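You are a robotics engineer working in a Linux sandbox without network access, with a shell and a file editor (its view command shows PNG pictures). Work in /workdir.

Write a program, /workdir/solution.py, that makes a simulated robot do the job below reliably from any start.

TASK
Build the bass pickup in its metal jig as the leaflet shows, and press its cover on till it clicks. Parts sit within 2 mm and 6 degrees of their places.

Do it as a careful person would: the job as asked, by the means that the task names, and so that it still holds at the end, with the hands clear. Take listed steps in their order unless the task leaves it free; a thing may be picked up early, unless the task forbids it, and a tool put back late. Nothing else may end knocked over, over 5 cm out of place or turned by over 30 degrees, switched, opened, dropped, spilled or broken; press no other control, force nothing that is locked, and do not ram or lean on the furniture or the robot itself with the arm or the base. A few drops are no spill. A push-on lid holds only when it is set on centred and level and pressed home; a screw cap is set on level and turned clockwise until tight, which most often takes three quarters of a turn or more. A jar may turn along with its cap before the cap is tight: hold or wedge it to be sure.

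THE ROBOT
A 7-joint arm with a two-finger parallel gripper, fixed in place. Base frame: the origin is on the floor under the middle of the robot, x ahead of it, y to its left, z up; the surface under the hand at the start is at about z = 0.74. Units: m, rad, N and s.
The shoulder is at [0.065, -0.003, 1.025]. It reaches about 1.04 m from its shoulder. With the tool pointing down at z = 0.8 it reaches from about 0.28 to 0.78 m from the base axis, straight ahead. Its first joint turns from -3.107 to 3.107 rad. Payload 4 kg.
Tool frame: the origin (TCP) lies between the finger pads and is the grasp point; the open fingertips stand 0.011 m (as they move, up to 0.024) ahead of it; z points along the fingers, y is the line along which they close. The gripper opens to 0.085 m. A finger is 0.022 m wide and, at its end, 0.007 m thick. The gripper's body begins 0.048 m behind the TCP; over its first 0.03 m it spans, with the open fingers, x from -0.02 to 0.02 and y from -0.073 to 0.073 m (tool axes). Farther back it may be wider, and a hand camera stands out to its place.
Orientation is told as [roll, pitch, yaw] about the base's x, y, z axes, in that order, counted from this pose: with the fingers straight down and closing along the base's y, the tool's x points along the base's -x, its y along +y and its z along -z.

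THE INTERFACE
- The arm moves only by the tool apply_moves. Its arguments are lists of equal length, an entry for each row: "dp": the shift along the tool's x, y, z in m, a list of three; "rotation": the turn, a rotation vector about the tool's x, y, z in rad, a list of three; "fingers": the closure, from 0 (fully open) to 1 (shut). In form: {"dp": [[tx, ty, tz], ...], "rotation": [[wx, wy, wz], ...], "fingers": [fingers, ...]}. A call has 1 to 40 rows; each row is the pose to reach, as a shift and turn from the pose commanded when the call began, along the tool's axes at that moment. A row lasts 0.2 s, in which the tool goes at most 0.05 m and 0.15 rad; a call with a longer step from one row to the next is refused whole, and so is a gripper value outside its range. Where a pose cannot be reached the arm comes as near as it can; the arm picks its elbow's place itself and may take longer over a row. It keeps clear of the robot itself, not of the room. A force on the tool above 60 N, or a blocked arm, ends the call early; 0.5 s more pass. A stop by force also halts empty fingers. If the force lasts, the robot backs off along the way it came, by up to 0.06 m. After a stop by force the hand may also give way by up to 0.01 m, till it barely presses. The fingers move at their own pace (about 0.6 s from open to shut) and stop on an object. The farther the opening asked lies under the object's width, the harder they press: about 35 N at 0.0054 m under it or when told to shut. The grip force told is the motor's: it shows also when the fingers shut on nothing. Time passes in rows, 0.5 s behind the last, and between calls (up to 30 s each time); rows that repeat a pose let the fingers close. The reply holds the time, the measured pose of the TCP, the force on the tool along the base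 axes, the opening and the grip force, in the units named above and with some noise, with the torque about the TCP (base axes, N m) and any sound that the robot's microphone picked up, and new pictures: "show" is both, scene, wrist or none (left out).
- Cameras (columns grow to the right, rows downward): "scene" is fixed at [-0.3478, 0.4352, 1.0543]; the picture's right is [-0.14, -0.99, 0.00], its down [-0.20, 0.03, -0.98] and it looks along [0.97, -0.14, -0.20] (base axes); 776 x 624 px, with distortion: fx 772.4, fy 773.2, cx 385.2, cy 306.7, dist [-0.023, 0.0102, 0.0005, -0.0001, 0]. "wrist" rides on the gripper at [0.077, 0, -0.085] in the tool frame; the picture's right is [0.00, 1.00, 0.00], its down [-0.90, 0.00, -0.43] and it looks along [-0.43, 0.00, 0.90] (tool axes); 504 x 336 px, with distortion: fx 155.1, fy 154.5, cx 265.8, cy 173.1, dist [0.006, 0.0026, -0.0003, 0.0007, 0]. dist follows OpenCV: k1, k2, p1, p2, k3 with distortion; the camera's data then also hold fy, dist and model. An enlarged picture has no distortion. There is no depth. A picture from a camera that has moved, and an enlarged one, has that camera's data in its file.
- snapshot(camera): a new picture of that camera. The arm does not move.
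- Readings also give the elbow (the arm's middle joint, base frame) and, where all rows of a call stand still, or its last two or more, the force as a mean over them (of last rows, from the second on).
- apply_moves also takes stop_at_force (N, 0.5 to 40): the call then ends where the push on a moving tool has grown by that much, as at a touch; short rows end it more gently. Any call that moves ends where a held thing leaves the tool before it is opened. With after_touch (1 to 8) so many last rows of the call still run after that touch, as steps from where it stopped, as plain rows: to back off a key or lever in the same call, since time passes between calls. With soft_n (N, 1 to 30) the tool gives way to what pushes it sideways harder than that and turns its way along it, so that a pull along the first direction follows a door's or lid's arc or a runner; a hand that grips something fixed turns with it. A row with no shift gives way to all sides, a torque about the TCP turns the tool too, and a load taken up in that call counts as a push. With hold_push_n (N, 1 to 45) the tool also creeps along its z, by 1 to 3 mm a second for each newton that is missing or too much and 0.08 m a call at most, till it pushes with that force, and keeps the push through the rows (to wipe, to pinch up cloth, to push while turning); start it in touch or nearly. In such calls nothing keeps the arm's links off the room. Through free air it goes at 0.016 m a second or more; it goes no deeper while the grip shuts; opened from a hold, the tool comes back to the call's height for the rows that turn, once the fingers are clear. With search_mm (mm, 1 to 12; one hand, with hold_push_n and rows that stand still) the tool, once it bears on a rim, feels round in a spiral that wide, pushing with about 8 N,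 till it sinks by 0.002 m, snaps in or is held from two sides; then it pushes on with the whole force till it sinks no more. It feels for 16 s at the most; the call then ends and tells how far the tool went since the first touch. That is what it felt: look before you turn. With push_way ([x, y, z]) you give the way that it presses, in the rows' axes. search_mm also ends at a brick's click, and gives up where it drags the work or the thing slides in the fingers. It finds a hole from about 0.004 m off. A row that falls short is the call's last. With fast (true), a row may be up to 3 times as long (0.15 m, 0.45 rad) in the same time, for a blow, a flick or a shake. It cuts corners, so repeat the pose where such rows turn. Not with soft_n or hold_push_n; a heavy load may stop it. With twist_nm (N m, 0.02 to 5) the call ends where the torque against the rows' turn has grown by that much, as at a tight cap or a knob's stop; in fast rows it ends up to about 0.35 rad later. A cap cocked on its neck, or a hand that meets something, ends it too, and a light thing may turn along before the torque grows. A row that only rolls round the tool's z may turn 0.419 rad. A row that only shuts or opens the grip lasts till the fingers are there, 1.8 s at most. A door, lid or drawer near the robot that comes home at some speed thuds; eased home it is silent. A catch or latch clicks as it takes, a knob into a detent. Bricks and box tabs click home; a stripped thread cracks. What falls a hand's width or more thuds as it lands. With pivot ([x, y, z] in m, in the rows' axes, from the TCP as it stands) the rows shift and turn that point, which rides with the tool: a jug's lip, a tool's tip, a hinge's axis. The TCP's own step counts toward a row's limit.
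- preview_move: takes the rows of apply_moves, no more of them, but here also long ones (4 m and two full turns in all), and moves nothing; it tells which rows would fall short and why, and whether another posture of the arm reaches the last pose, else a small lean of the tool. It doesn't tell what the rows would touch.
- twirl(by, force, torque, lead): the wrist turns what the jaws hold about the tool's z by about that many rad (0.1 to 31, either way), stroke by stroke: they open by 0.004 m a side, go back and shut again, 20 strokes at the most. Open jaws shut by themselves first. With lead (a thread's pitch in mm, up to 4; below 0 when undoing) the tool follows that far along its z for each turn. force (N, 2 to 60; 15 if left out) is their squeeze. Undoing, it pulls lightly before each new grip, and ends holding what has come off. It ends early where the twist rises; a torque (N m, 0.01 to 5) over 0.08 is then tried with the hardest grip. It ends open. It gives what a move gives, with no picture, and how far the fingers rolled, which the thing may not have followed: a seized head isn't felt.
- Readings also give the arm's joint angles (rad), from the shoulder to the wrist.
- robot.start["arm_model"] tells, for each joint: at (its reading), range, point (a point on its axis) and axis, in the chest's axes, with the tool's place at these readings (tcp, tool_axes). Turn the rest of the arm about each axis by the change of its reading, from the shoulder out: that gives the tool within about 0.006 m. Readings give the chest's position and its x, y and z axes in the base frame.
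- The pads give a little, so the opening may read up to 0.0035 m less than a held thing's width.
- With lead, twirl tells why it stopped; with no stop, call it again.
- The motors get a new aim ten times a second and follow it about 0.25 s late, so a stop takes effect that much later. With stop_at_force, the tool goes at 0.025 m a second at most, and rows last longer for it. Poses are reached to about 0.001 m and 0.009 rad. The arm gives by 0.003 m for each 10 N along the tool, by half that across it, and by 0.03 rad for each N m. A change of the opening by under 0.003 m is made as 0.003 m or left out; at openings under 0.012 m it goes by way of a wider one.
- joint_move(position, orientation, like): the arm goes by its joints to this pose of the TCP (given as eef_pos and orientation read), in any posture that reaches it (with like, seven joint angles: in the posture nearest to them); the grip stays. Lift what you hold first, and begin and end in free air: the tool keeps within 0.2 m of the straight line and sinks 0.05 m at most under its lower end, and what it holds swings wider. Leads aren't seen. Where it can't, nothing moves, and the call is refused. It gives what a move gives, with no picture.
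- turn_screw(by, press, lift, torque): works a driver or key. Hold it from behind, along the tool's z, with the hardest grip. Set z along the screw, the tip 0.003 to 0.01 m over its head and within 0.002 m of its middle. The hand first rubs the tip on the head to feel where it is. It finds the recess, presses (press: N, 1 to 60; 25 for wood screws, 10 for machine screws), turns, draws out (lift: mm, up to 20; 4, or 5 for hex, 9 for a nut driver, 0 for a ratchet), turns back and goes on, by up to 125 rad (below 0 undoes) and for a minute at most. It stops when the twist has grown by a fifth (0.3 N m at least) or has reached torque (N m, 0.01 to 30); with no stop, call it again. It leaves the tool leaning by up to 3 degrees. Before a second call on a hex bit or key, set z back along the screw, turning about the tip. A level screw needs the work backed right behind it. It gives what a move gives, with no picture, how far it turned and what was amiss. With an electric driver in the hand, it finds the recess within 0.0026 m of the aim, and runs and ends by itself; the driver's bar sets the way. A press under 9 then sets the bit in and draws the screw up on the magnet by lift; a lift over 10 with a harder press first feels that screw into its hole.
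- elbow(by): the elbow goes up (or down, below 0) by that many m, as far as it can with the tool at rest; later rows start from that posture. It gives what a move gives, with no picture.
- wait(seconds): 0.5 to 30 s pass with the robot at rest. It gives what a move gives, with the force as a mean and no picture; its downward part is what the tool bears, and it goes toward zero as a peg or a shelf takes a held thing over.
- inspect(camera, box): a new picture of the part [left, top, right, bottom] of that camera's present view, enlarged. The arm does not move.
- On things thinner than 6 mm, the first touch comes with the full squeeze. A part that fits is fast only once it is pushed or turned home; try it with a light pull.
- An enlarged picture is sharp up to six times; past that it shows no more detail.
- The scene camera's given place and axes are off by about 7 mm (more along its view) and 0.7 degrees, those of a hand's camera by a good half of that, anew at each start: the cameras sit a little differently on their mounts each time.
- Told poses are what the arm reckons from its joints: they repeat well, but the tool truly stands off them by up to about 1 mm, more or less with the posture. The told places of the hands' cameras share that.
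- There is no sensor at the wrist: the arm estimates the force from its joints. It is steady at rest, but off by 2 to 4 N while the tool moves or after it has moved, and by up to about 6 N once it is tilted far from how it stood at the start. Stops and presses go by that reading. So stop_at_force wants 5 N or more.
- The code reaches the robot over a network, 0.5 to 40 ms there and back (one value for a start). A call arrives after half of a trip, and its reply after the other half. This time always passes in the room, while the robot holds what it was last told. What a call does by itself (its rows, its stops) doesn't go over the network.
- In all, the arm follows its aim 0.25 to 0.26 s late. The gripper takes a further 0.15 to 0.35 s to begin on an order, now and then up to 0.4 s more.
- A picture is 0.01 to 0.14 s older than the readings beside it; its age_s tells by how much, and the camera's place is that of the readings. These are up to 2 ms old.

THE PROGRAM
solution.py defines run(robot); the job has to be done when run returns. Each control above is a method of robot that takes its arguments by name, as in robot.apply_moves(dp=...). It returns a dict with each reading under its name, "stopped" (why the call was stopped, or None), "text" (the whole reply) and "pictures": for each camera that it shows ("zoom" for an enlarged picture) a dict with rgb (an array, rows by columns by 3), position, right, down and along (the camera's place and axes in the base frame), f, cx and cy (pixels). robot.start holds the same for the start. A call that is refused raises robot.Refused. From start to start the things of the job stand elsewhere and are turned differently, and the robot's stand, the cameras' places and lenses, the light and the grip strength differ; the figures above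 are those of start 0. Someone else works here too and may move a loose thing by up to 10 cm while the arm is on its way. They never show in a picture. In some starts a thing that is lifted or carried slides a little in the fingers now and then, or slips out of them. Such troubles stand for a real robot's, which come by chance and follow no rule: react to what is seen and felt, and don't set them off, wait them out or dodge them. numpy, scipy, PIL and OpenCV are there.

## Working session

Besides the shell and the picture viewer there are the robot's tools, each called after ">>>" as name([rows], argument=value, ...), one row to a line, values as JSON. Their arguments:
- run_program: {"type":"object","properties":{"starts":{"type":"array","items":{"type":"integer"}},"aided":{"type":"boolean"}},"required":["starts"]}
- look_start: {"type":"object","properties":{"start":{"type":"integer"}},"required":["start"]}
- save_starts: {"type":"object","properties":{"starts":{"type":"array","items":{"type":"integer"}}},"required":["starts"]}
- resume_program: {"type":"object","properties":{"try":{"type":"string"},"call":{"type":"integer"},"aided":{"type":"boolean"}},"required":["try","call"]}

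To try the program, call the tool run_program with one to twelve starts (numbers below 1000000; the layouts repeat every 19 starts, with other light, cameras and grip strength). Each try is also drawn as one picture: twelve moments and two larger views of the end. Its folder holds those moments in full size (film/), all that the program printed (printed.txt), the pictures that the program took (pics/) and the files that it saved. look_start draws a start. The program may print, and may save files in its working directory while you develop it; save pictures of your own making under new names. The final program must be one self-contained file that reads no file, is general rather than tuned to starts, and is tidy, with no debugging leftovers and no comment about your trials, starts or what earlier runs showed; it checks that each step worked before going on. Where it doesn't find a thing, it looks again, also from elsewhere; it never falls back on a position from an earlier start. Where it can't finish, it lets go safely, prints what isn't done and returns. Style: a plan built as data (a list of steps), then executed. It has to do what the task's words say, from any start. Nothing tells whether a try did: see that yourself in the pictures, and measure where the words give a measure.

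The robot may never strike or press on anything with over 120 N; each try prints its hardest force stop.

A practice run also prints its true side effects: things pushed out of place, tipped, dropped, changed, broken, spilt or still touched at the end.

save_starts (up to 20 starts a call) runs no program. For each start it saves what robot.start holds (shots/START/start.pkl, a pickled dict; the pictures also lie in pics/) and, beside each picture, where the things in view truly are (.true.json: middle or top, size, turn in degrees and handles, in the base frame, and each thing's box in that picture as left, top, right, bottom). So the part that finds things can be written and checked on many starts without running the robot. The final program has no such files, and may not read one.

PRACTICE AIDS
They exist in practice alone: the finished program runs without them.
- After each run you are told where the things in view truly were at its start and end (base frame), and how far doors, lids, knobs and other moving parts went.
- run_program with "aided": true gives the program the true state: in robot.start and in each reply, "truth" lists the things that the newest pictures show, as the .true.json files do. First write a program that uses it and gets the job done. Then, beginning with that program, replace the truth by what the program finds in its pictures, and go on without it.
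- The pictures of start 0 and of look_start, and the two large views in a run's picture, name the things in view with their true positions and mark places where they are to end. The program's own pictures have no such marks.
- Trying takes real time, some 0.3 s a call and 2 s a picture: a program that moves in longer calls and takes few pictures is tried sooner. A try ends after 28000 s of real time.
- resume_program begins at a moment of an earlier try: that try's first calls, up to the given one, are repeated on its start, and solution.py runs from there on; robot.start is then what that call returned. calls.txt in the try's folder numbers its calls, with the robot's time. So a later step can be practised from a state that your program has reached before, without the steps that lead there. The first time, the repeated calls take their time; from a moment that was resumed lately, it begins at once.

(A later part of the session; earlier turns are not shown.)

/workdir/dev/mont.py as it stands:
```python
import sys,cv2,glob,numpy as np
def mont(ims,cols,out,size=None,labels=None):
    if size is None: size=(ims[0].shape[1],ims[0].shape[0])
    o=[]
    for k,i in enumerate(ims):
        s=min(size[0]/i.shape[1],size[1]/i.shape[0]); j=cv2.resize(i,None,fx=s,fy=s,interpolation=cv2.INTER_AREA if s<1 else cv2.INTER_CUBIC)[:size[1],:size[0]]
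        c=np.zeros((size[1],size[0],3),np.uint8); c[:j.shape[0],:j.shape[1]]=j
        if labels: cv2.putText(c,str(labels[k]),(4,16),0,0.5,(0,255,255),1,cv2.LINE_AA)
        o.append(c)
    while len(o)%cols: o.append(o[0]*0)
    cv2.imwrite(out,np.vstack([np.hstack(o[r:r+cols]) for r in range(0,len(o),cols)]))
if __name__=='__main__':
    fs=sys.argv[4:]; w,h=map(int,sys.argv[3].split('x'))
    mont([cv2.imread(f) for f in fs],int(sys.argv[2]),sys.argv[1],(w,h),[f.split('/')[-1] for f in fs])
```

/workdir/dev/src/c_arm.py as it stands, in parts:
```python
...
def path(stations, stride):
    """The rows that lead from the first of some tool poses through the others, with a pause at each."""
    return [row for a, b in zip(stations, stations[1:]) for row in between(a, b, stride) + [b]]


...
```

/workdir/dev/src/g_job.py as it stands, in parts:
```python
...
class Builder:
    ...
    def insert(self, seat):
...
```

>>> run_program(starts=[4,10,9], aided=true)

```text
start 4: the program ran to its end; ended at 901 s after 605 calls; force stops 0; side effects: none; picture: runs/014_start4/film.png
truly, at the start (base frame, m): brass baseplate middle [0.319, 0.562, 0.751], turned -42.0 degrees; grey ferrite bar middle [0.257, 0.369, 0.744], turned -28.0 degrees; wound bobbin middle [0.366, 0.269, 0.746], turned 127.0 degrees; wound bobbin middle [0.217, 0.424, 0.746], turned 32.0 degrees; steel pole piece middle [0.58, 0.181, 0.751], turned 14.0 degrees; steel pole piece middle [0.407, 0.284, 0.751], turned 22.0 degrees; steel pole piece middle [0.437, 0.156, 0.751], turned -66.0 degrees; steel pole piece middle [0.392, 0.519, 0.751], turned 80.0 degrees; steel pole piece middle [0.627, 0.382, 0.751], turned -121.0 degrees; steel pole piece middle [0.256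, 0.312, 0.751], turned -130.0 degrees; steel pole piece middle [0.399, 0.152, 0.751], turned -118.0 degrees; steel pole piece middle [0.28, 0.259, 0.751], turned -108.0 degrees; cream bass pickup cover middle [0.53, 0.457, 0.751], turned 155.0 degrees; hand brush middle [0.05, 0.594, 0.889], turned -43.0 degrees; pole block middle [0.501, 0.253, 0.748], turned -45.0 degrees
truly, at the end (base frame, m): brass baseplate middle [0.434, 0.406, 0.769], turned 135.0 degrees; wound bobbin middle [0.441, 0.414, 0.775], turned 135.0 degrees; wound bobbin middle [0.425, 0.398, 0.775], turned 135.0 degrees; steel pole piece middle [0.432, 0.391, 0.772], turned 26.0 degrees; steel pole piece middle [0.461, 0.393, 0.772], turned 30.0 degrees; steel pole piece middle [0.448, 0.407, 0.772], turned -60.0 degrees; steel pole piece middle [0.419, 0.405, 0.772], turned 117.0 degrees; steel pole piece middle [0.405, 0.418, 0.772], turned 117.0 degrees; steel pole piece middle [0.435, 0.42, 0.772], turned -125.0 degrees; steel pole piece middle [0.421, 0.434, 0.772], turned -121.0 degrees; steel pole piece middle [0.446, 0.378, 0.772], turned -99.0 degrees; cream bass pickup cover middle [0.53, 0.457, 0.751], turned 155.0 degrees; pole block middle [0.501, 0.253, 0.748], turned -45.0 degrees
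Trying to set in the cover: no cover is where the hand can take it.
Trying to set in the cover: no cover is where the hand can take it.
Trying to set in the cover: no cover is where the hand can take it.
Trying to set in the cover: no cover is where the hand can take it.
Trying to set in the cover: no cover is where the hand can take it.
Not done: set in the cover; press the cover till it clicks; take the hand away.

start 10: the program ran to its end; ended at 589 s after 385 calls; force stops 0; side effects: none; picture: runs/014_start10/film.png
truly, at the start (base frame, m): brass baseplate middle [0.462, 0.631, 0.751], turned 144.0 degrees; grey ferrite bar middle [0.36, 0.722, 0.744], turned 178.0 degrees; wound bobbin middle [0.315, 0.636, 0.746], turned 74.0 degrees; wound bobbin middle [0.195, 0.594, 0.746], turned -131.0 degrees; steel pole piece middle [0.414, 0.413, 0.751], turned 31.0 degrees; steel pole piece middle [0.586, 0.467, 0.751], turned 40.0 degrees; steel pole piece middle [0.519, 0.567, 0.751], turned -94.0 degrees; steel pole piece middle [0.29, 0.363, 0.751], turned 56.0 degrees; steel pole piece middle [0.522, 0.335, 0.751], turned -87.0 degrees; steel pole piece middle [0.252, 0.68, 0.751], turned 84.0 degrees; steel pole piece middle [0.241, 0.449, 0.751], turned -81.0 degrees; steel pole piece middle [0.4, 0.353, 0.751], turned -63.0 degrees; cream bass pickup cover middle [0.34, 0.455, 0.751], turned -94.0 degrees; pole block middle [0.5, 0.395, 0.748], turned -45.0 degrees
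truly, at the end (base frame, m): brass baseplate middle [0.433, 0.547, 0.769], turned 135.0 degrees; wound bobbin middle [0.441, 0.555, 0.775], turned 135.0 degrees; wound bobbin middle [0.425, 0.54, 0.775], turned -45.0 degrees; steel pole piece middle [0.435, 0.562, 0.772], turned 32.0 degrees; steel pole piece middle [0.461, 0.535, 0.772], turned 36.0 degrees; steel pole piece middle [0.419, 0.546, 0.772], turned -152.0 degrees; steel pole piece middle [0.448, 0.549, 0.772], turned 62.0 degrees; steel pole piece middle [0.445, 0.519, 0.772], turned -93.0 degrees; steel pole piece middle [0.405, 0.56, 0.772], turned 87.0 degrees; steel pole piece middle [0.421, 0.576, 0.772], turned -94.0 degrees; steel pole piece middle [0.432, 0.533, 0.772], turned -94.0 degrees; cream bass pickup cover middle [0.433, 0.547, 0.772], turned -45.0 degrees; pole block middle [0.5, 0.395, 0.748], turned -45.0 degrees; bass pickup leaflet middle [0.587, 0.727, 0.873], turned -44.0 degrees
The pickup is built and its cover has clicked.

start 9: the program ran to its end; ended at 1018 s after 671 calls; force stops 0; side effects: none; picture: runs/014_start9/film.png
truly, at the start (base frame, m): brass baseplate middle [0.268, 0.448, 0.751], turned -62.0 degrees; grey ferrite bar middle [0.155, 0.467, 0.744], turned -78.0 degrees; wound bobbin middle [0.467, 0.568, 0.746], turned 23.0 degrees; wound bobbin middle [0.349, 0.292, 0.746], turned 144.0 degrees; steel pole piece middle [0.397, 0.417, 0.751], turned 146.0 degrees; steel pole piece middle [0.312, 0.62, 0.751], turned -28.0 degrees; steel pole piece middle [0.527, 0.259, 0.751], turned -73.0 degrees; steel pole piece middle [0.502, 0.52, 0.751], turned -34.0 degrees; steel pole piece middle [0.613, 0.451, 0.751], turned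 86.0 degrees; steel pole piece middle [0.479, 0.46, 0.751], turned 96.0 degrees; steel pole piece middle [0.419, 0.605, 0.751], turned -84.0 degrees; steel pole piece middle [0.441, 0.557, 0.751], turned -53.0 degrees; cream bass pickup cover middle [0.623, 0.32, 0.751], turned -23.0 degrees; pole block middle [0.465, 0.359, 0.748], turned -45.0 degrees; hand brush middle [0.014, 0.7, 0.889], turned -43.0 degrees; bass pickup leaflet middle [0.598, 0.689, 0.873], turned -40.0 degrees
truly, at the end (base frame, m): brass baseplate middle [0.398, 0.511, 0.769], turned -45.0 degrees; wound bobbin middle [0.391, 0.503, 0.775], turned -44.0 degrees; wound bobbin middle [0.406, 0.519, 0.775], turned 135.0 degrees; steel pole piece middle [0.398, 0.496, 0.772], turned -149.0 degrees; steel pole piece middle [0.386, 0.539, 0.772], turned -75.0 degrees; steel pole piece middle [0.4, 0.526, 0.772], turned -84.0 degrees; steel pole piece middle [0.413, 0.513, 0.772], turned -30.0 degrees; steel pole piece middle [0.371, 0.523, 0.772], turned -49.0 degrees; steel pole piece middle [0.427, 0.499, 0.772], turned 89.0 degrees; steel pole piece middle [0.384, 0.51, 0.772], turned -153.0 degrees; steel pole piece middle [0.411, 0.483, 0.772], turned 59.0 degrees; cream bass pickup cover middle [0.623, 0.32, 0.751], turned -23.0 degrees; pole block middle [0.465, 0.359, 0.748], turned -45.0 degrees
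Trying to set in the cover: no cover is where the hand can take it.
Trying to set in the cover: no cover is where the hand can take it.
Trying to set in the cover: no cover is where the hand can take it.
Trying to set in the cover: no cover is where the hand can take it.
Trying to set in the cover: no cover is where the hand can take it.
Not done: set in the cover; press the cover till it clicks; take the hand away.
```

```bash
cd /workdir && grep -v travel runs/014_start10/dbg.txt | cut -c1-170 | sed -n '1,95p'; grep -v travel runs/014_start10/dbg.txt | cut -c1-170 | tail -34
```

```text
[0/p0] ===== find the jig and the parts
[39/p24] PRINT strays [[-0.24, -0.11, 0.09, -0.05, -0.28, 0.1], [0.08, 0.15, 0.13, -0.31, 0.72, 0.04], [-0.1, -0.36, 0.14, 0.12, -0.38, -0.19], [0.03, 0.08, -0.0, 0.05, -
[39/p24] survey [433.09 546.94 739.92   0.     0.   -44.96] ['pol', 'bas', 'fer', 'pol', 'pol', 'pol', 'pol', 'cov', 'bob', 'bob', 'pol', 'pol', 'pol', 'pol']
[39/p24] ===== set in the baseplate
[41/p25] look baseplate [460.93 631.42 740.05   0.     0.   143.64] [-1.29  0.3 ]
[41/p25] pick [-36.    -0.31  37.78   0.   180.     0.  ] cost 19.1 open 31 slant 8
[45/p25] shut 25.2 [-0.4  0.8  1.7] [-0.21  0.29 -0.58  0.09  0.11  0.04]
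[48/p26]   slid [-0.57 -0.93 -0.02  0.   -0.84  0.41] 0.44 -> [-5.79 -0.66  4.05  0.15 -0.66  0.55] 0.31
[48/p26] held [-0.57 -0.93 -0.02  0.   -0.84  0.41] 0.44
[48/p26] guide [ 0.24  0.25 -0.01  0.   -0.   -0.07] 0.72
[48/p26] off [-0.73 -1.26 32.95  0.12 -0.95  0.63]
[50/p27]   slid [-0.3  -0.11 -0.11 -0.04  0.32  0.08] 0.41 -> [-2.48 -0.11 -0.25  0.08 -0.78 -0.09] 0.51
[50/p27] held [-2.48 -0.11 -0.25  0.08 -0.78 -0.09] 0.51
[50/p27] guide [ 0.28  0.21  0.02  0.   -0.   -0.04] 0.66
[50/p27] off [-2.4  -0.37  6.95  0.09 -1.22 -0.  ]
[52/p28]   slid [ 0.28  0.   -0.1  -0.04  0.25 -0.05] 0.47 -> [ 3.87 -0.12 -2.62 -0.75  1.15 -0.03] 0.5
[52/p28] held [ 0.28  0.   -0.1  -0.04  0.25 -0.05] 0.47
[52/p28] guide [ 0.03  0.01 -0.    0.   -0.   -0.1 ] 0.65
[52/p28] off [-1.48  0.25  7.01 -0.18  0.76  0.01]
[54/p29]   slid [ 0.09  0.   -0.11 -0.06  0.15 -0.02] 0.47 -> [ 4.47 -0.13 -3.57 -0.87  0.59  0.1 ] 0.48
[54/p29] held [ 0.09  0.   -0.11 -0.06  0.15 -0.02] 0.47
[54/p29] guide [-0.05  0.08 -0.01  0.   -0.   -0.07] 0.67
[54/p29] off [-1.31  0.18  6.97 -0.01  0.79  0.08]
[56/p29] lower 1.0 short 2.5 [-1.81  0.51] [-3.3  2.6  3.1] None
[57/p29]    ! stopped in row 3: it sank and bears again, or is held from two sides; the commanded pose is now the measured one None 
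[57/p29] felt [-2.23 -1.57 -1.01  1.48  0.9   0.43] [-1.1  2.3  0.1] stopped in row 3: it sank and bears again, or is held from two sides; the commanded pose is now the m
[60/p30] guide [ 0.02  0.14  0.03  0.   -0.   -0.08] 0.69
[60/p30] seated [ 0.44 -0.64  0.87 -0.08  0.23  0.04] 0.83
[60/p30] ===== set in the ferrite bar
[63/p31] look ferrite bar [359.22 722.46 739.99   0.     0.   177.53] [-0.21  0.65]
[63/p31] pick [  -3.29    0.     24.44 -109.16  109.16  -31.3 ] cost 18.2 open 71 slant 32
[68/p31] shut 60.1 [-1.3 -0.1  0. ] [ 0.11  0.22 -0.06  0.15 -0.03 -0.24]
[71/p32] held [-0.49 -0.25 -0.08 -0.03  0.07 -0.33] 0.73
[73/p32] aside [280.3  553.72 739.92   0.     0.   135.2 ] 0.7 [0.  0.8 2.1]
[77/p33] look ferrite bar [280.3  553.72 739.92   0.     0.   135.2 ] [ 0.45 -0.14]
[77/p33] pick [   0.     0.    27.5    0.  -180.    -0. ] cost 0.0 open 23 slant 0
[81/p33] shut 10.9 [-0.2  0.6  0.2] [-0.39  0.48 -0.29  0.23  0.11 -0.  ]
[84/p34] held [ 0.31  0.14  0.12  0.01 -0.38 -0.12] 0.83
[84/p34] guide [ 0.48  0.23 -0.    0.   -0.    0.06] 0.85
[84/p34] off [-0.29  0.16 31.82  0.01 -0.38 -0.06]
[86/p35] held [ 0.3   0.03  0.17  0.   -0.85  0.13] 0.79
[86/p35] guide [ 0.75  0.42  0.01  0.    0.   -0.  ] 0.86
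[86/p35] off [ 0.73 -0.2   6.98 -0.1  -1.24  0.13]
[88/p36] held [-0.24 -0.08 -0.1   0.01  0.61  0.11] 0.8
[88/p36] guide [ 0.75  0.49  0.01  0.    0.   -0.02] 0.89
[88/p36] off [ 0.11 -0.04  7.28  0.25  0.46  0.2 ]
[89/p36] lower 1.5 short -0.0 [-0.31 -0.36] [-0.6  0.9  0.9] None
[92/p37] guide [ 0.49  0.16  0.01  0.   -0.   -0.01] 0.9
[92/p37] seated [-0.57 -0.27  1.2   0.15  0.06  0.21] 0.87
[95/p37] pat 0.15 [-1.2 -1.4  6.3]
[96/p37] ===== set in the rear bobbin
[99/p38] look bobbin [314.25 636.31 740.15   0.     0.    73.89] [-0.68 -0.56]
[99/p38] pick [ 10.06  -0.    31.74  -0.   172.    -0.  ] cost 3.2 open 33 slant 8
[103/p38] shut 21.3 [-0.2  0.5  0.6] [-0.04  0.34  0.23 -0.12  0.19  0.06]
[106/p39] held [-0.06  0.19  0.   -0.   -0.25  0.05] 0.76
[106/p39] guide [ 0.28 -0.07 -0.01  0.   -0.    0.11] 0.72
[106/p39] off [ 0.21  0.14 23.6  -0.34 -0.23 -0.11]
[108/p40] held [-0.    0.01 -0.01 -0.    0.04  0.02] 0.72
[108/p40] guide [ 0.39  0.27 -0.01  0.   -0.    0.09] 0.7
[108/p40] off [-0.15 -0.09 14.41  0.22 -0.13 -0.16]
[109/p40] lower 8.5 short 0.0 [-0.22 -0.02] [-0.5 -0.8 -0.3] None
[110/p40] lower 0.0 short 0.6 [-0.43  0.33] [0.1 0.1 0.2] None
[113/p41] guide [ 0.58  0.17 -0.    0.   -0.    0.14] 0.73
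[113/p41] seated [-0.18  0.19  0.45  0.12 -0.52 -0.16] 0.76
[116/p41] pat 0.16 [-0.8 -0.8  5.4]
[117/p41] ===== set in the front bobbin
[120/p42] look bobbin [194.09 594.02 740.03   0.     0.    48.68] [-0.13 -0.75]
[120/p42] pick [ -19.27    0.17   36.88   -0.   -164.     -0.  ] cost 19.8 open 33 slant 20
[124/p42] shut 22.1 [0.5 1.5 1.5] [-0.08 -0.02 -0.24  0.1  -0.19 -0.08]
[127/p43]   slid [-1.45 -0.21 -0.26 -0.01  0.43  0.21] 0.21 -> [-0.7   0.02 -1.91  0.36  0.37  0.49] 0.37
[127/p43] held [-0.7   0.02 -1.91  0.36  0.37  0.49] 0.37
[129/p43] aside [251.92 581.91 739.92   0.     0.   135.2 ] 3.2 [ 0.8 -0.4  4.8]
[134/p44] look bobbin [251.92 581.91 739.92   0.     0.   135.2 ] [ 0.99 -1.78]
[134/p44] pick [  -0.      0.     30.26    0.   -180.      0.  ] cost 1.3 open 33 slant 0
[138/p44] shut 21.3 [0.  0.  0.3] [-0.    0.1  -0.39 -0.29 -0.17  0.2 ]
[141/p45] held [-1.02  0.2  -0.26 -0.03  0.72  0.05] 0.67
[141/p45] guide [-0.34 -0.01 -0.   -0.   -0.    0.07] 0.53
[141/p45] off [-0.4  -0.15 22.48  0.15  0.83 -0.24]
[143/p46] held [ 0.09 -0.01 -0.08 -0.03  0.08 -0.01] 0.71
[143/p46] guide [-0.3   0.   -0.    0.   -0.   -0.01] 0.53
[143/p46] off [ 0.06  0.02 14.78 -0.17 -0.    0.11]
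[144/p46] lower 8.5 short -0.4 [-0.22  0.16] [0.3 0.4 0.6] None
[145/p46] lower 7.0 short 0.3 [-0.01  0.09] [0.1 0.2 0.7] None
[148/p47] guide [-0.3  -0.09 -0.    0.   -0.    0.04] 0.57
[148/p47] seated [ 0.69  0.16  0.53 -0.44 -0.33 -0.19] 0.74
[151/p47] pat 0.25 [-1.4 -3.5  6.9]
[152/p47] ===== set in pole 1 of the rear bobbin
[155/p48] look pole piece [585.59 468.09 739.92  -0.    -0.   -61.97] [ 0.71 -0.03]
[155/p48] pick [ -0.   -0.   36.5   0.  180.   -0. ] cost 0.0 open 21 slant 0
[159/p48] shut 9.6 [-0.3  0.6  0.4] [ 0.19  0.31  0.62 -0.   -0.29 -0.03]
[162/p49] held [ 0.89  0.18  0.11 -0.    0.42  0.  ] 0.86
[162/p49] guide [ 0.23 -0.28  0.    0.   -0.   -0.02] 0.84
[162/p49] off [ 0.51  0.51 31.32  0.11  0.42 -0.13]
[164/p50] held [-0.05  0.    0.02  0.    0.05 -0.  ] 0.81
[164/p50] guide [ 0.3  -0.21  0.01  0.   -0.    0.02] 0.82
[351/p88] look cover [340.19 455.   740.07   0.     0.    86.01] [-0.47 -0.43]
[351/p88] pick [  0.    0.   31.2  -0.  180.    0. ] cost 0.3 open 61 slant 0
[355/p88] shut 49.1 [-0.1 -0.4  0.7] [-0.48  0.45  0.21  0.11  0.17  0.24]
[358/p89] held [ 0.32  0.18 -0.15  0.11 -0.04  0.17] 0.81
[358/p89] guide [ 0.07  0.25 -0.02  0.   -0.   -0.06] 0.74
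[358/p89] off [ 0.66 -0.39 28.66 -0.17 -0.04 -0.01]
[360/p90] held [ 0.12  0.02 -0.1  -0.04 -0.06  0.01] 0.83
[360/p90] guide [ 0.09  0.14  0.01  0.   -0.    0.04] 0.75
[360/p90] off [ 0.55  0.38 22.24 -0.22 -0.1  -0.1 ]
[362/p91] held [ 0.01 -0.01 -0.05 -0.02 -0.06 -0.03] 0.85
[362/p91] guide [ 0.    0.13 -0.02  0.   -0.   -0.04] 0.74
[362/p91] off [ 0.5   0.23 22.   -0.24 -0.16 -0.06]
[364/p92] held [ 0.06  0.02 -0.05 -0.01 -0.03  0.01] 0.84
[364/p92] guide [-0.1   0.03 -0.02  0.   -0.    0.01] 0.71
[364/p92] off [-0.47  0.07 22.96 -0.25 -0.19 -0.1 ]
[365/p92] lower 16.5 short 0.5 [-0.03  0.14] [-1.3  1.2  0.8] None
[366/p92] lower 0.0 short 1.0 [-0.27 -0.21] [0.2 1.7 3.4] None
[369/p93] guide [-0.22  0.34 -0.03  0.   -0.    0.  ] 0.61
[369/p93] seated [-0.17 -0.48  0.14  0.22  0.41 -0.14] 0.82
[369/p93] ===== press the cover till it clicks
[372/p93] press 0 [ 0.05 -0.35  0.24] [-0.7 -0.4  0.8] []
[373/p93] press 2 [-0.16  0.    0.34] [-1.  -1.1  3.3] []
[374/p93] press 4 [-0.02  0.43  0.14] [-1.6 -1.8  6.2] []
[375/p93] press 6 [0.05 0.5  0.14] [-1.3 -1.4  8.1] []
[376/p93] press 8 [0.05 0.36 0.24] [-0.9 -0.6 10.5] []
[377/p93] press 10 [0.05 0.5  0.24] [-1.4 -1.6 13.5] []
[378/p93] press 12 [0.05 0.5  0.34] [-1.  -1.  15.3] []
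[379/p93] press 14 [0.12 0.57 0.44] [-1.4 -1.9 18.1] []
[380/p93] press 16 [0.19 0.64 0.44] [-1.2 -3.5 20.7] []
[381/p93]    ! None snap 
[381/p93] press 18 [-0.02  0.15  1.64] [-0.9 -1.5 21.4] ['snap']
[383/p93] ===== take the hand away
[385/p93] PRINT The pickup is built and its cover has clicked.
[385/p93] real time 543 cpu 65
```

```bash
cd /workdir && for s in 4 9 10; do f=runs/014_start$s/dbg.txt; grep survey $f | cut -c1-200; grep -E "felt|slid|!|aside" $f | cut -c1-200; grep " pat" $f | awk '{printf "%s ", $3}'; echo; grep -A4 "set in the cover" $f | head -8; tail -1 $f; done
```

```text
[39/p24] survey [433.35 405.   740.12   0.     0.   -45.29] ['pol', 'cov', 'pol', 'pol', 'pol', 'bas', 'bob', 'fer', 'bob', 'pol', 'pol', 'pol', 'pol', 'pol']
[111/p41]   slid [-1.17  0.1  -0.25  0.13  0.62  0.12] 0.55 -> [-0.27  0.13 -1.47  0.44 -0.54  0.02] 0.51
[144/p50]    ! stopped in row 3: it sank and bears again, or is held from two sides; the commanded pose is now the measured one None 
[144/p50] felt [ 2.02 -1.23  8.06  0.48  0.04 -0.1 ] [-0.8  1.1  0.1] stopped in row 3: it sank and bears again, or is held from two sides; the commanded pose is now the measured one
-0.26 -0.16 -0.06 0.43 0.32 0.42 0.24 0.43 0.33 0.43 0.33 
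[319/p89] ===== set in the cover
[319/p89] travel [0.01 0.01 0.01 0.01 0.01]
[322/p90] look cover [530.13 456.91 740.76   0.    -0.   155.37] None
[322/p90] travel [0. 0. 0. 0. 0.]
[327/p93] travel [0.02 0.02 0.02 0.02 0.02]
--
[376/p129] PRINT Trying to set in the cover: no cover is where the hand can take it.
[377/p129] travel [0. 0. 0. 0. 0.]
[605/p289] real time 926 cpu 260
[39/p24] survey [396.96 512.11 739.49   0.     0.   -44.89] ['cov', 'pol', 'pol', 'pol', 'bob', 'pol', 'pol', 'pol', 'pol', 'bas', 'pol', 'bob', 'fer']
[66/p30] aside [ 187.13  462.51  739.49   -0.     -0.   -134.86] 0.6 [-0.4 -2.   1. ]
[126/p42] aside [356.41 632.64 739.49   0.     0.   135.14] 0.7 [-0.4 -1.   0.5]
[240/p67]    ! stopped in row 3: it sank and bears again, or is held from two sides; the commanded pose is now the measured one None 
[240/p67] felt [2.24 0.78 8.9  0.4  0.01 0.09] [-1.4  0.1  1. ] stopped in row 3: it sank and bears again, or is held from two sides; the commanded pose is now the measured one
[330/p86]    ! stopped in row 3: it sank and bears again, or is held from two sides; the commanded pose is now the measured one None 
[330/p86] felt [ 1.83 -0.77  9.62  0.41  0.96  0.14] [-1.5  0.3 -0.2] stopped in row 3: it sank and bears again, or is held from two sides; the commanded pose is now the measured one
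0.31 0.21 0.12 0.8 0.89 1.1 1.11 0.8 1.1 0.9 1.02 
[337/p87] ===== set in the cover
[337/p87] travel [0.02 0.02 0.02 0.02 0.02]
[340/p88] look cover [621.6  321.25 739.24   0.    -0.   157.21] None
[340/p88] travel [0.02 0.02 0.02 0.02 0.02]
[345/p91] travel [0.02 0.02 0.02 0.02 0.02]
--
[402/p135] PRINT Trying to set in the cover: no cover is where the hand can take it.
[403/p135] travel [0.02 0.02 0.02 0.02 0.02]
[671/p335] real time 1075 cpu 330
[39/p24] survey [433.09 546.94 739.92   0.     0.   -44.96] ['pol', 'bas', 'fer', 'pol', 'pol', 'pol', 'pol', 'cov', 'bob', 'bob', 'pol', 'pol', 'pol', 'pol']
[48/p26]   slid [-0.57 -0.93 -0.02  0.   -0.84  0.41] 0.44 -> [-5.79 -0.66  4.05  0.15 -0.66  0.55] 0.31
[50/p27]   slid [-0.3  -0.11 -0.11 -0.04  0.32  0.08] 0.41 -> [-2.48 -0.11 -0.25  0.08 -0.78 -0.09] 0.51
[52/p28]   slid [ 0.28  0.   -0.1  -0.04  0.25 -0.05] 0.47 -> [ 3.87 -0.12 -2.62 -0.75  1.15 -0.03] 0.5
[54/p29]   slid [ 0.09  0.   -0.11 -0.06  0.15 -0.02] 0.47 -> [ 4.47 -0.13 -3.57 -0.87  0.59  0.1 ] 0.48
[57/p29]    ! stopped in row 3: it sank and bears again, or is held from two sides; the commanded pose is now the measured one None 
[57/p29] felt [-2.23 -1.57 -1.01  1.48  0.9   0.43] [-1.1  2.3  0.1] stopped in row 3: it sank and bears again, or is held from two sides; the commanded pose is now the measured one
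[73/p32] aside [280.3  553.72 739.92   0.     0.   135.2 ] 0.7 [0.  0.8 2.1]
[127/p43]   slid [-1.45 -0.21 -0.26 -0.01  0.43  0.21] 0.21 -> [-0.7   0.02 -1.91  0.36  0.37  0.49] 0.37
[129/p43] aside [251.92 581.91 739.92   0.     0.   135.2 ] 3.2 [ 0.8 -0.4  4.8]
[319/p81] aside [294.2  624.48 739.92   0.     0.   135.2 ] 0.8 [-0.5 -1.2  1.5]
[381/p93]    ! None snap 
0.15 0.16 0.25 0.75 0.74 0.75 0.86 0.75 0.65 0.85 0.66 
[348/p87] ===== set in the cover
[348/p87] travel [0.02 0.02 0.02 0.02 0.02]
[351/p88] look cover [340.19 455.   740.07   0.     0.    86.01] [-0.47 -0.43]
[351/p88] pick [  0.    0.   31.2  -0.  180.    0. ] cost 0.3 open 61 slant 0
[351/p88] travel [0.02 0.02 0.02 0.02 0.02]
[385/p93] real time 543 cpu 65
```

```bash
cd /workdir && grep -B12 -A3 " felt" runs/014_start4/dbg.txt runs/014_start9/dbg.txt -h | grep -v "travel\|   !" | cut -c1-110; cat > dev/pics.py <<'E'
import sys,glob
sys.path.insert(0,'/workdir/dev')
from mont import *
# usage: pics.py run:n,n,... [cols]
ims=[];lab=[]
for a in sys.argv[1:]:
    run,ns=a.split(':'); F=sorted(glob.glob(f'/workdir/runs/{run}/pics/*_zoom.png'),key=lambda f:int(f.split('/')[-1].split('_')[0]))
    for n in ns.split(','):
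        ims.append(cv2.imread(F[int(n)-1])); lab.append(f'{run} p{n}')
mont(ims,min(len(ims),3 if len(ims)<=9 else 4),'/workdir/v/a.png',(504,336) if len(ims)<=9 else (420,280),lab)
E
python3 dev/pics.py 014_start4:90,49 014_start9:88,66 014_start10:88,25,27,43,31
```

```text
[135/p47] off [ 0.09 -0.35 31.29  0.1   0.32 -0.19]
[137/p48] held [-0.02  0.01  0.05  0.07 -0.01 -0.  ] 0.83
[137/p48] guide [ 0.17  0.73  0.01 -0.   -0.    0.03] 0.76
[137/p48] off [ 0.8  -0.43 22.45  0.17  0.32 -0.16]
[139/p49] held [-0.03  0.02  0.05  0.04 -0.02 -0.  ] 0.8
[139/p49] guide [ 0.43  0.65  0.01 -0.   -0.    0.02] 0.8
[139/p49] off [-0.49  0.83 22.6  -0.07 -0.05  0.31]
[141/p50] held [-0.03  0.01  0.05  0.04 -0.02 -0.  ] 0.8
[141/p50] guide [ 0.1   0.8   0.01 -0.   -0.    0.03] 0.75
[141/p50] off [ 0.74 -0.08 22.66 -0.03 -0.07  0.3 ]
[143/p50] lower 16.5 short 3.3 [-0.75  0.45] [-0.9  0.9  4. ] None
[144/p50] felt [ 2.02 -1.23  8.06  0.48  0.04 -0.1 ] [-0.8  1.1  0.1] stopped in row 3: it sank and bears agai
[147/p51] guide [ 0.95 -0.44  0.02  0.   -0.   -0.01] 0.79
[147/p51] seated [ 0.09  0.08  0.02 -0.    0.    0.  ] 0.85
[150/p51] pat 0.43 [-1.6  0.3  8.1]
--
[232/p64] off [ 1.1   1.   32.22  0.18  0.11  0.11]
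[234/p65] held [-0.06 -0.01 -0.01 -0.03 -0.01 -0.  ] 0.75
[234/p65] guide [-0.44 -0.45 -0.    0.   -0.    0.07] 0.7
[234/p65] off [ 0.28  0.37 22.31  0.04  0.11  0.12]
[236/p66] held [-0.01 -0.01 -0.01 -0.02  0.02  0.  ] 0.73
[236/p66] guide [-0.37 -0.41 -0.    0.   -0.    0.07] 0.66
[236/p66] off [ 0.21  0.53 22.61  0.13  0.13  0.13]
[238/p67] held [ 0.01 -0.   -0.01 -0.01 -0.01 -0.  ] 0.77
[238/p67] guide [-0.34 -0.35 -0.    0.   -0.    0.05] 0.66
[238/p67] off [ 0.19  0.46 22.5   0.12  0.13  0.15]
[239/p67] lower 16.5 short 3.8 [-0.66 -0.07] [-0.4 -0.2  5.6] None
[240/p67] felt [2.24 0.78 8.9  0.4  0.01 0.09] [-1.4  0.1  1. ] stopped in row 3: it sank and bears again, or 
[243/p68] guide [ 0.89 -0.11  0.01  0.    0.    0.03] 0.68
[243/p68] seated [0.55 0.23 0.71 0.   0.   0.  ] 0.91
[246/p68] pat 1.11 [-3.6 -3.7  6. ]
--
[319/p84] pick [   1.67    0.     36.38    0.   -172.      0.  ] cost 3.2 open 21 slant 8
[323/p84] shut 9.7 [-2.2 -1.1 -0.4] [ 0.12  0.12 -0.27  0.16 -0.08 -0.08]
[326/p85] held [ 0.61  0.11  0.08  0.02  0.31 -0.  ] 0.69
[326/p85] guide [-0.25 -0.39 -0.    0.   -0.    0.05] 0.7
[326/p85] off [ 0.83  0.57 31.53 -0.15  0.29 -0.05]
[328/p86] held [-0.02  0.01  0.04  0.    0.04  0.  ] 0.8
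[328/p86] guide [-0.25  0.   -0.    0.   -0.   -0.05] 0.49
[328/p86] off [-0.31  0.03 22.56 -0.1   0.33  0.07]
[329/p86] lower 16.5 short 3.7 [-0.62  0.41] [-2.5 -0.1  5.6] None
[330/p86] felt [ 1.83 -0.77  9.62  0.41  0.96  0.14] [-1.5  0.3 -0.2] stopped in row 3: it sank and bears agai
[333/p87] guide [-0.01 -0.73  0.    0.   -0.    0.18] 0.62
[333/p87] seated [-0.01  0.03  0.02  0.    0.   -0.  ] 0.55
[336/p87] pat 1.02 [-2.8 -2.6  8.2]
```

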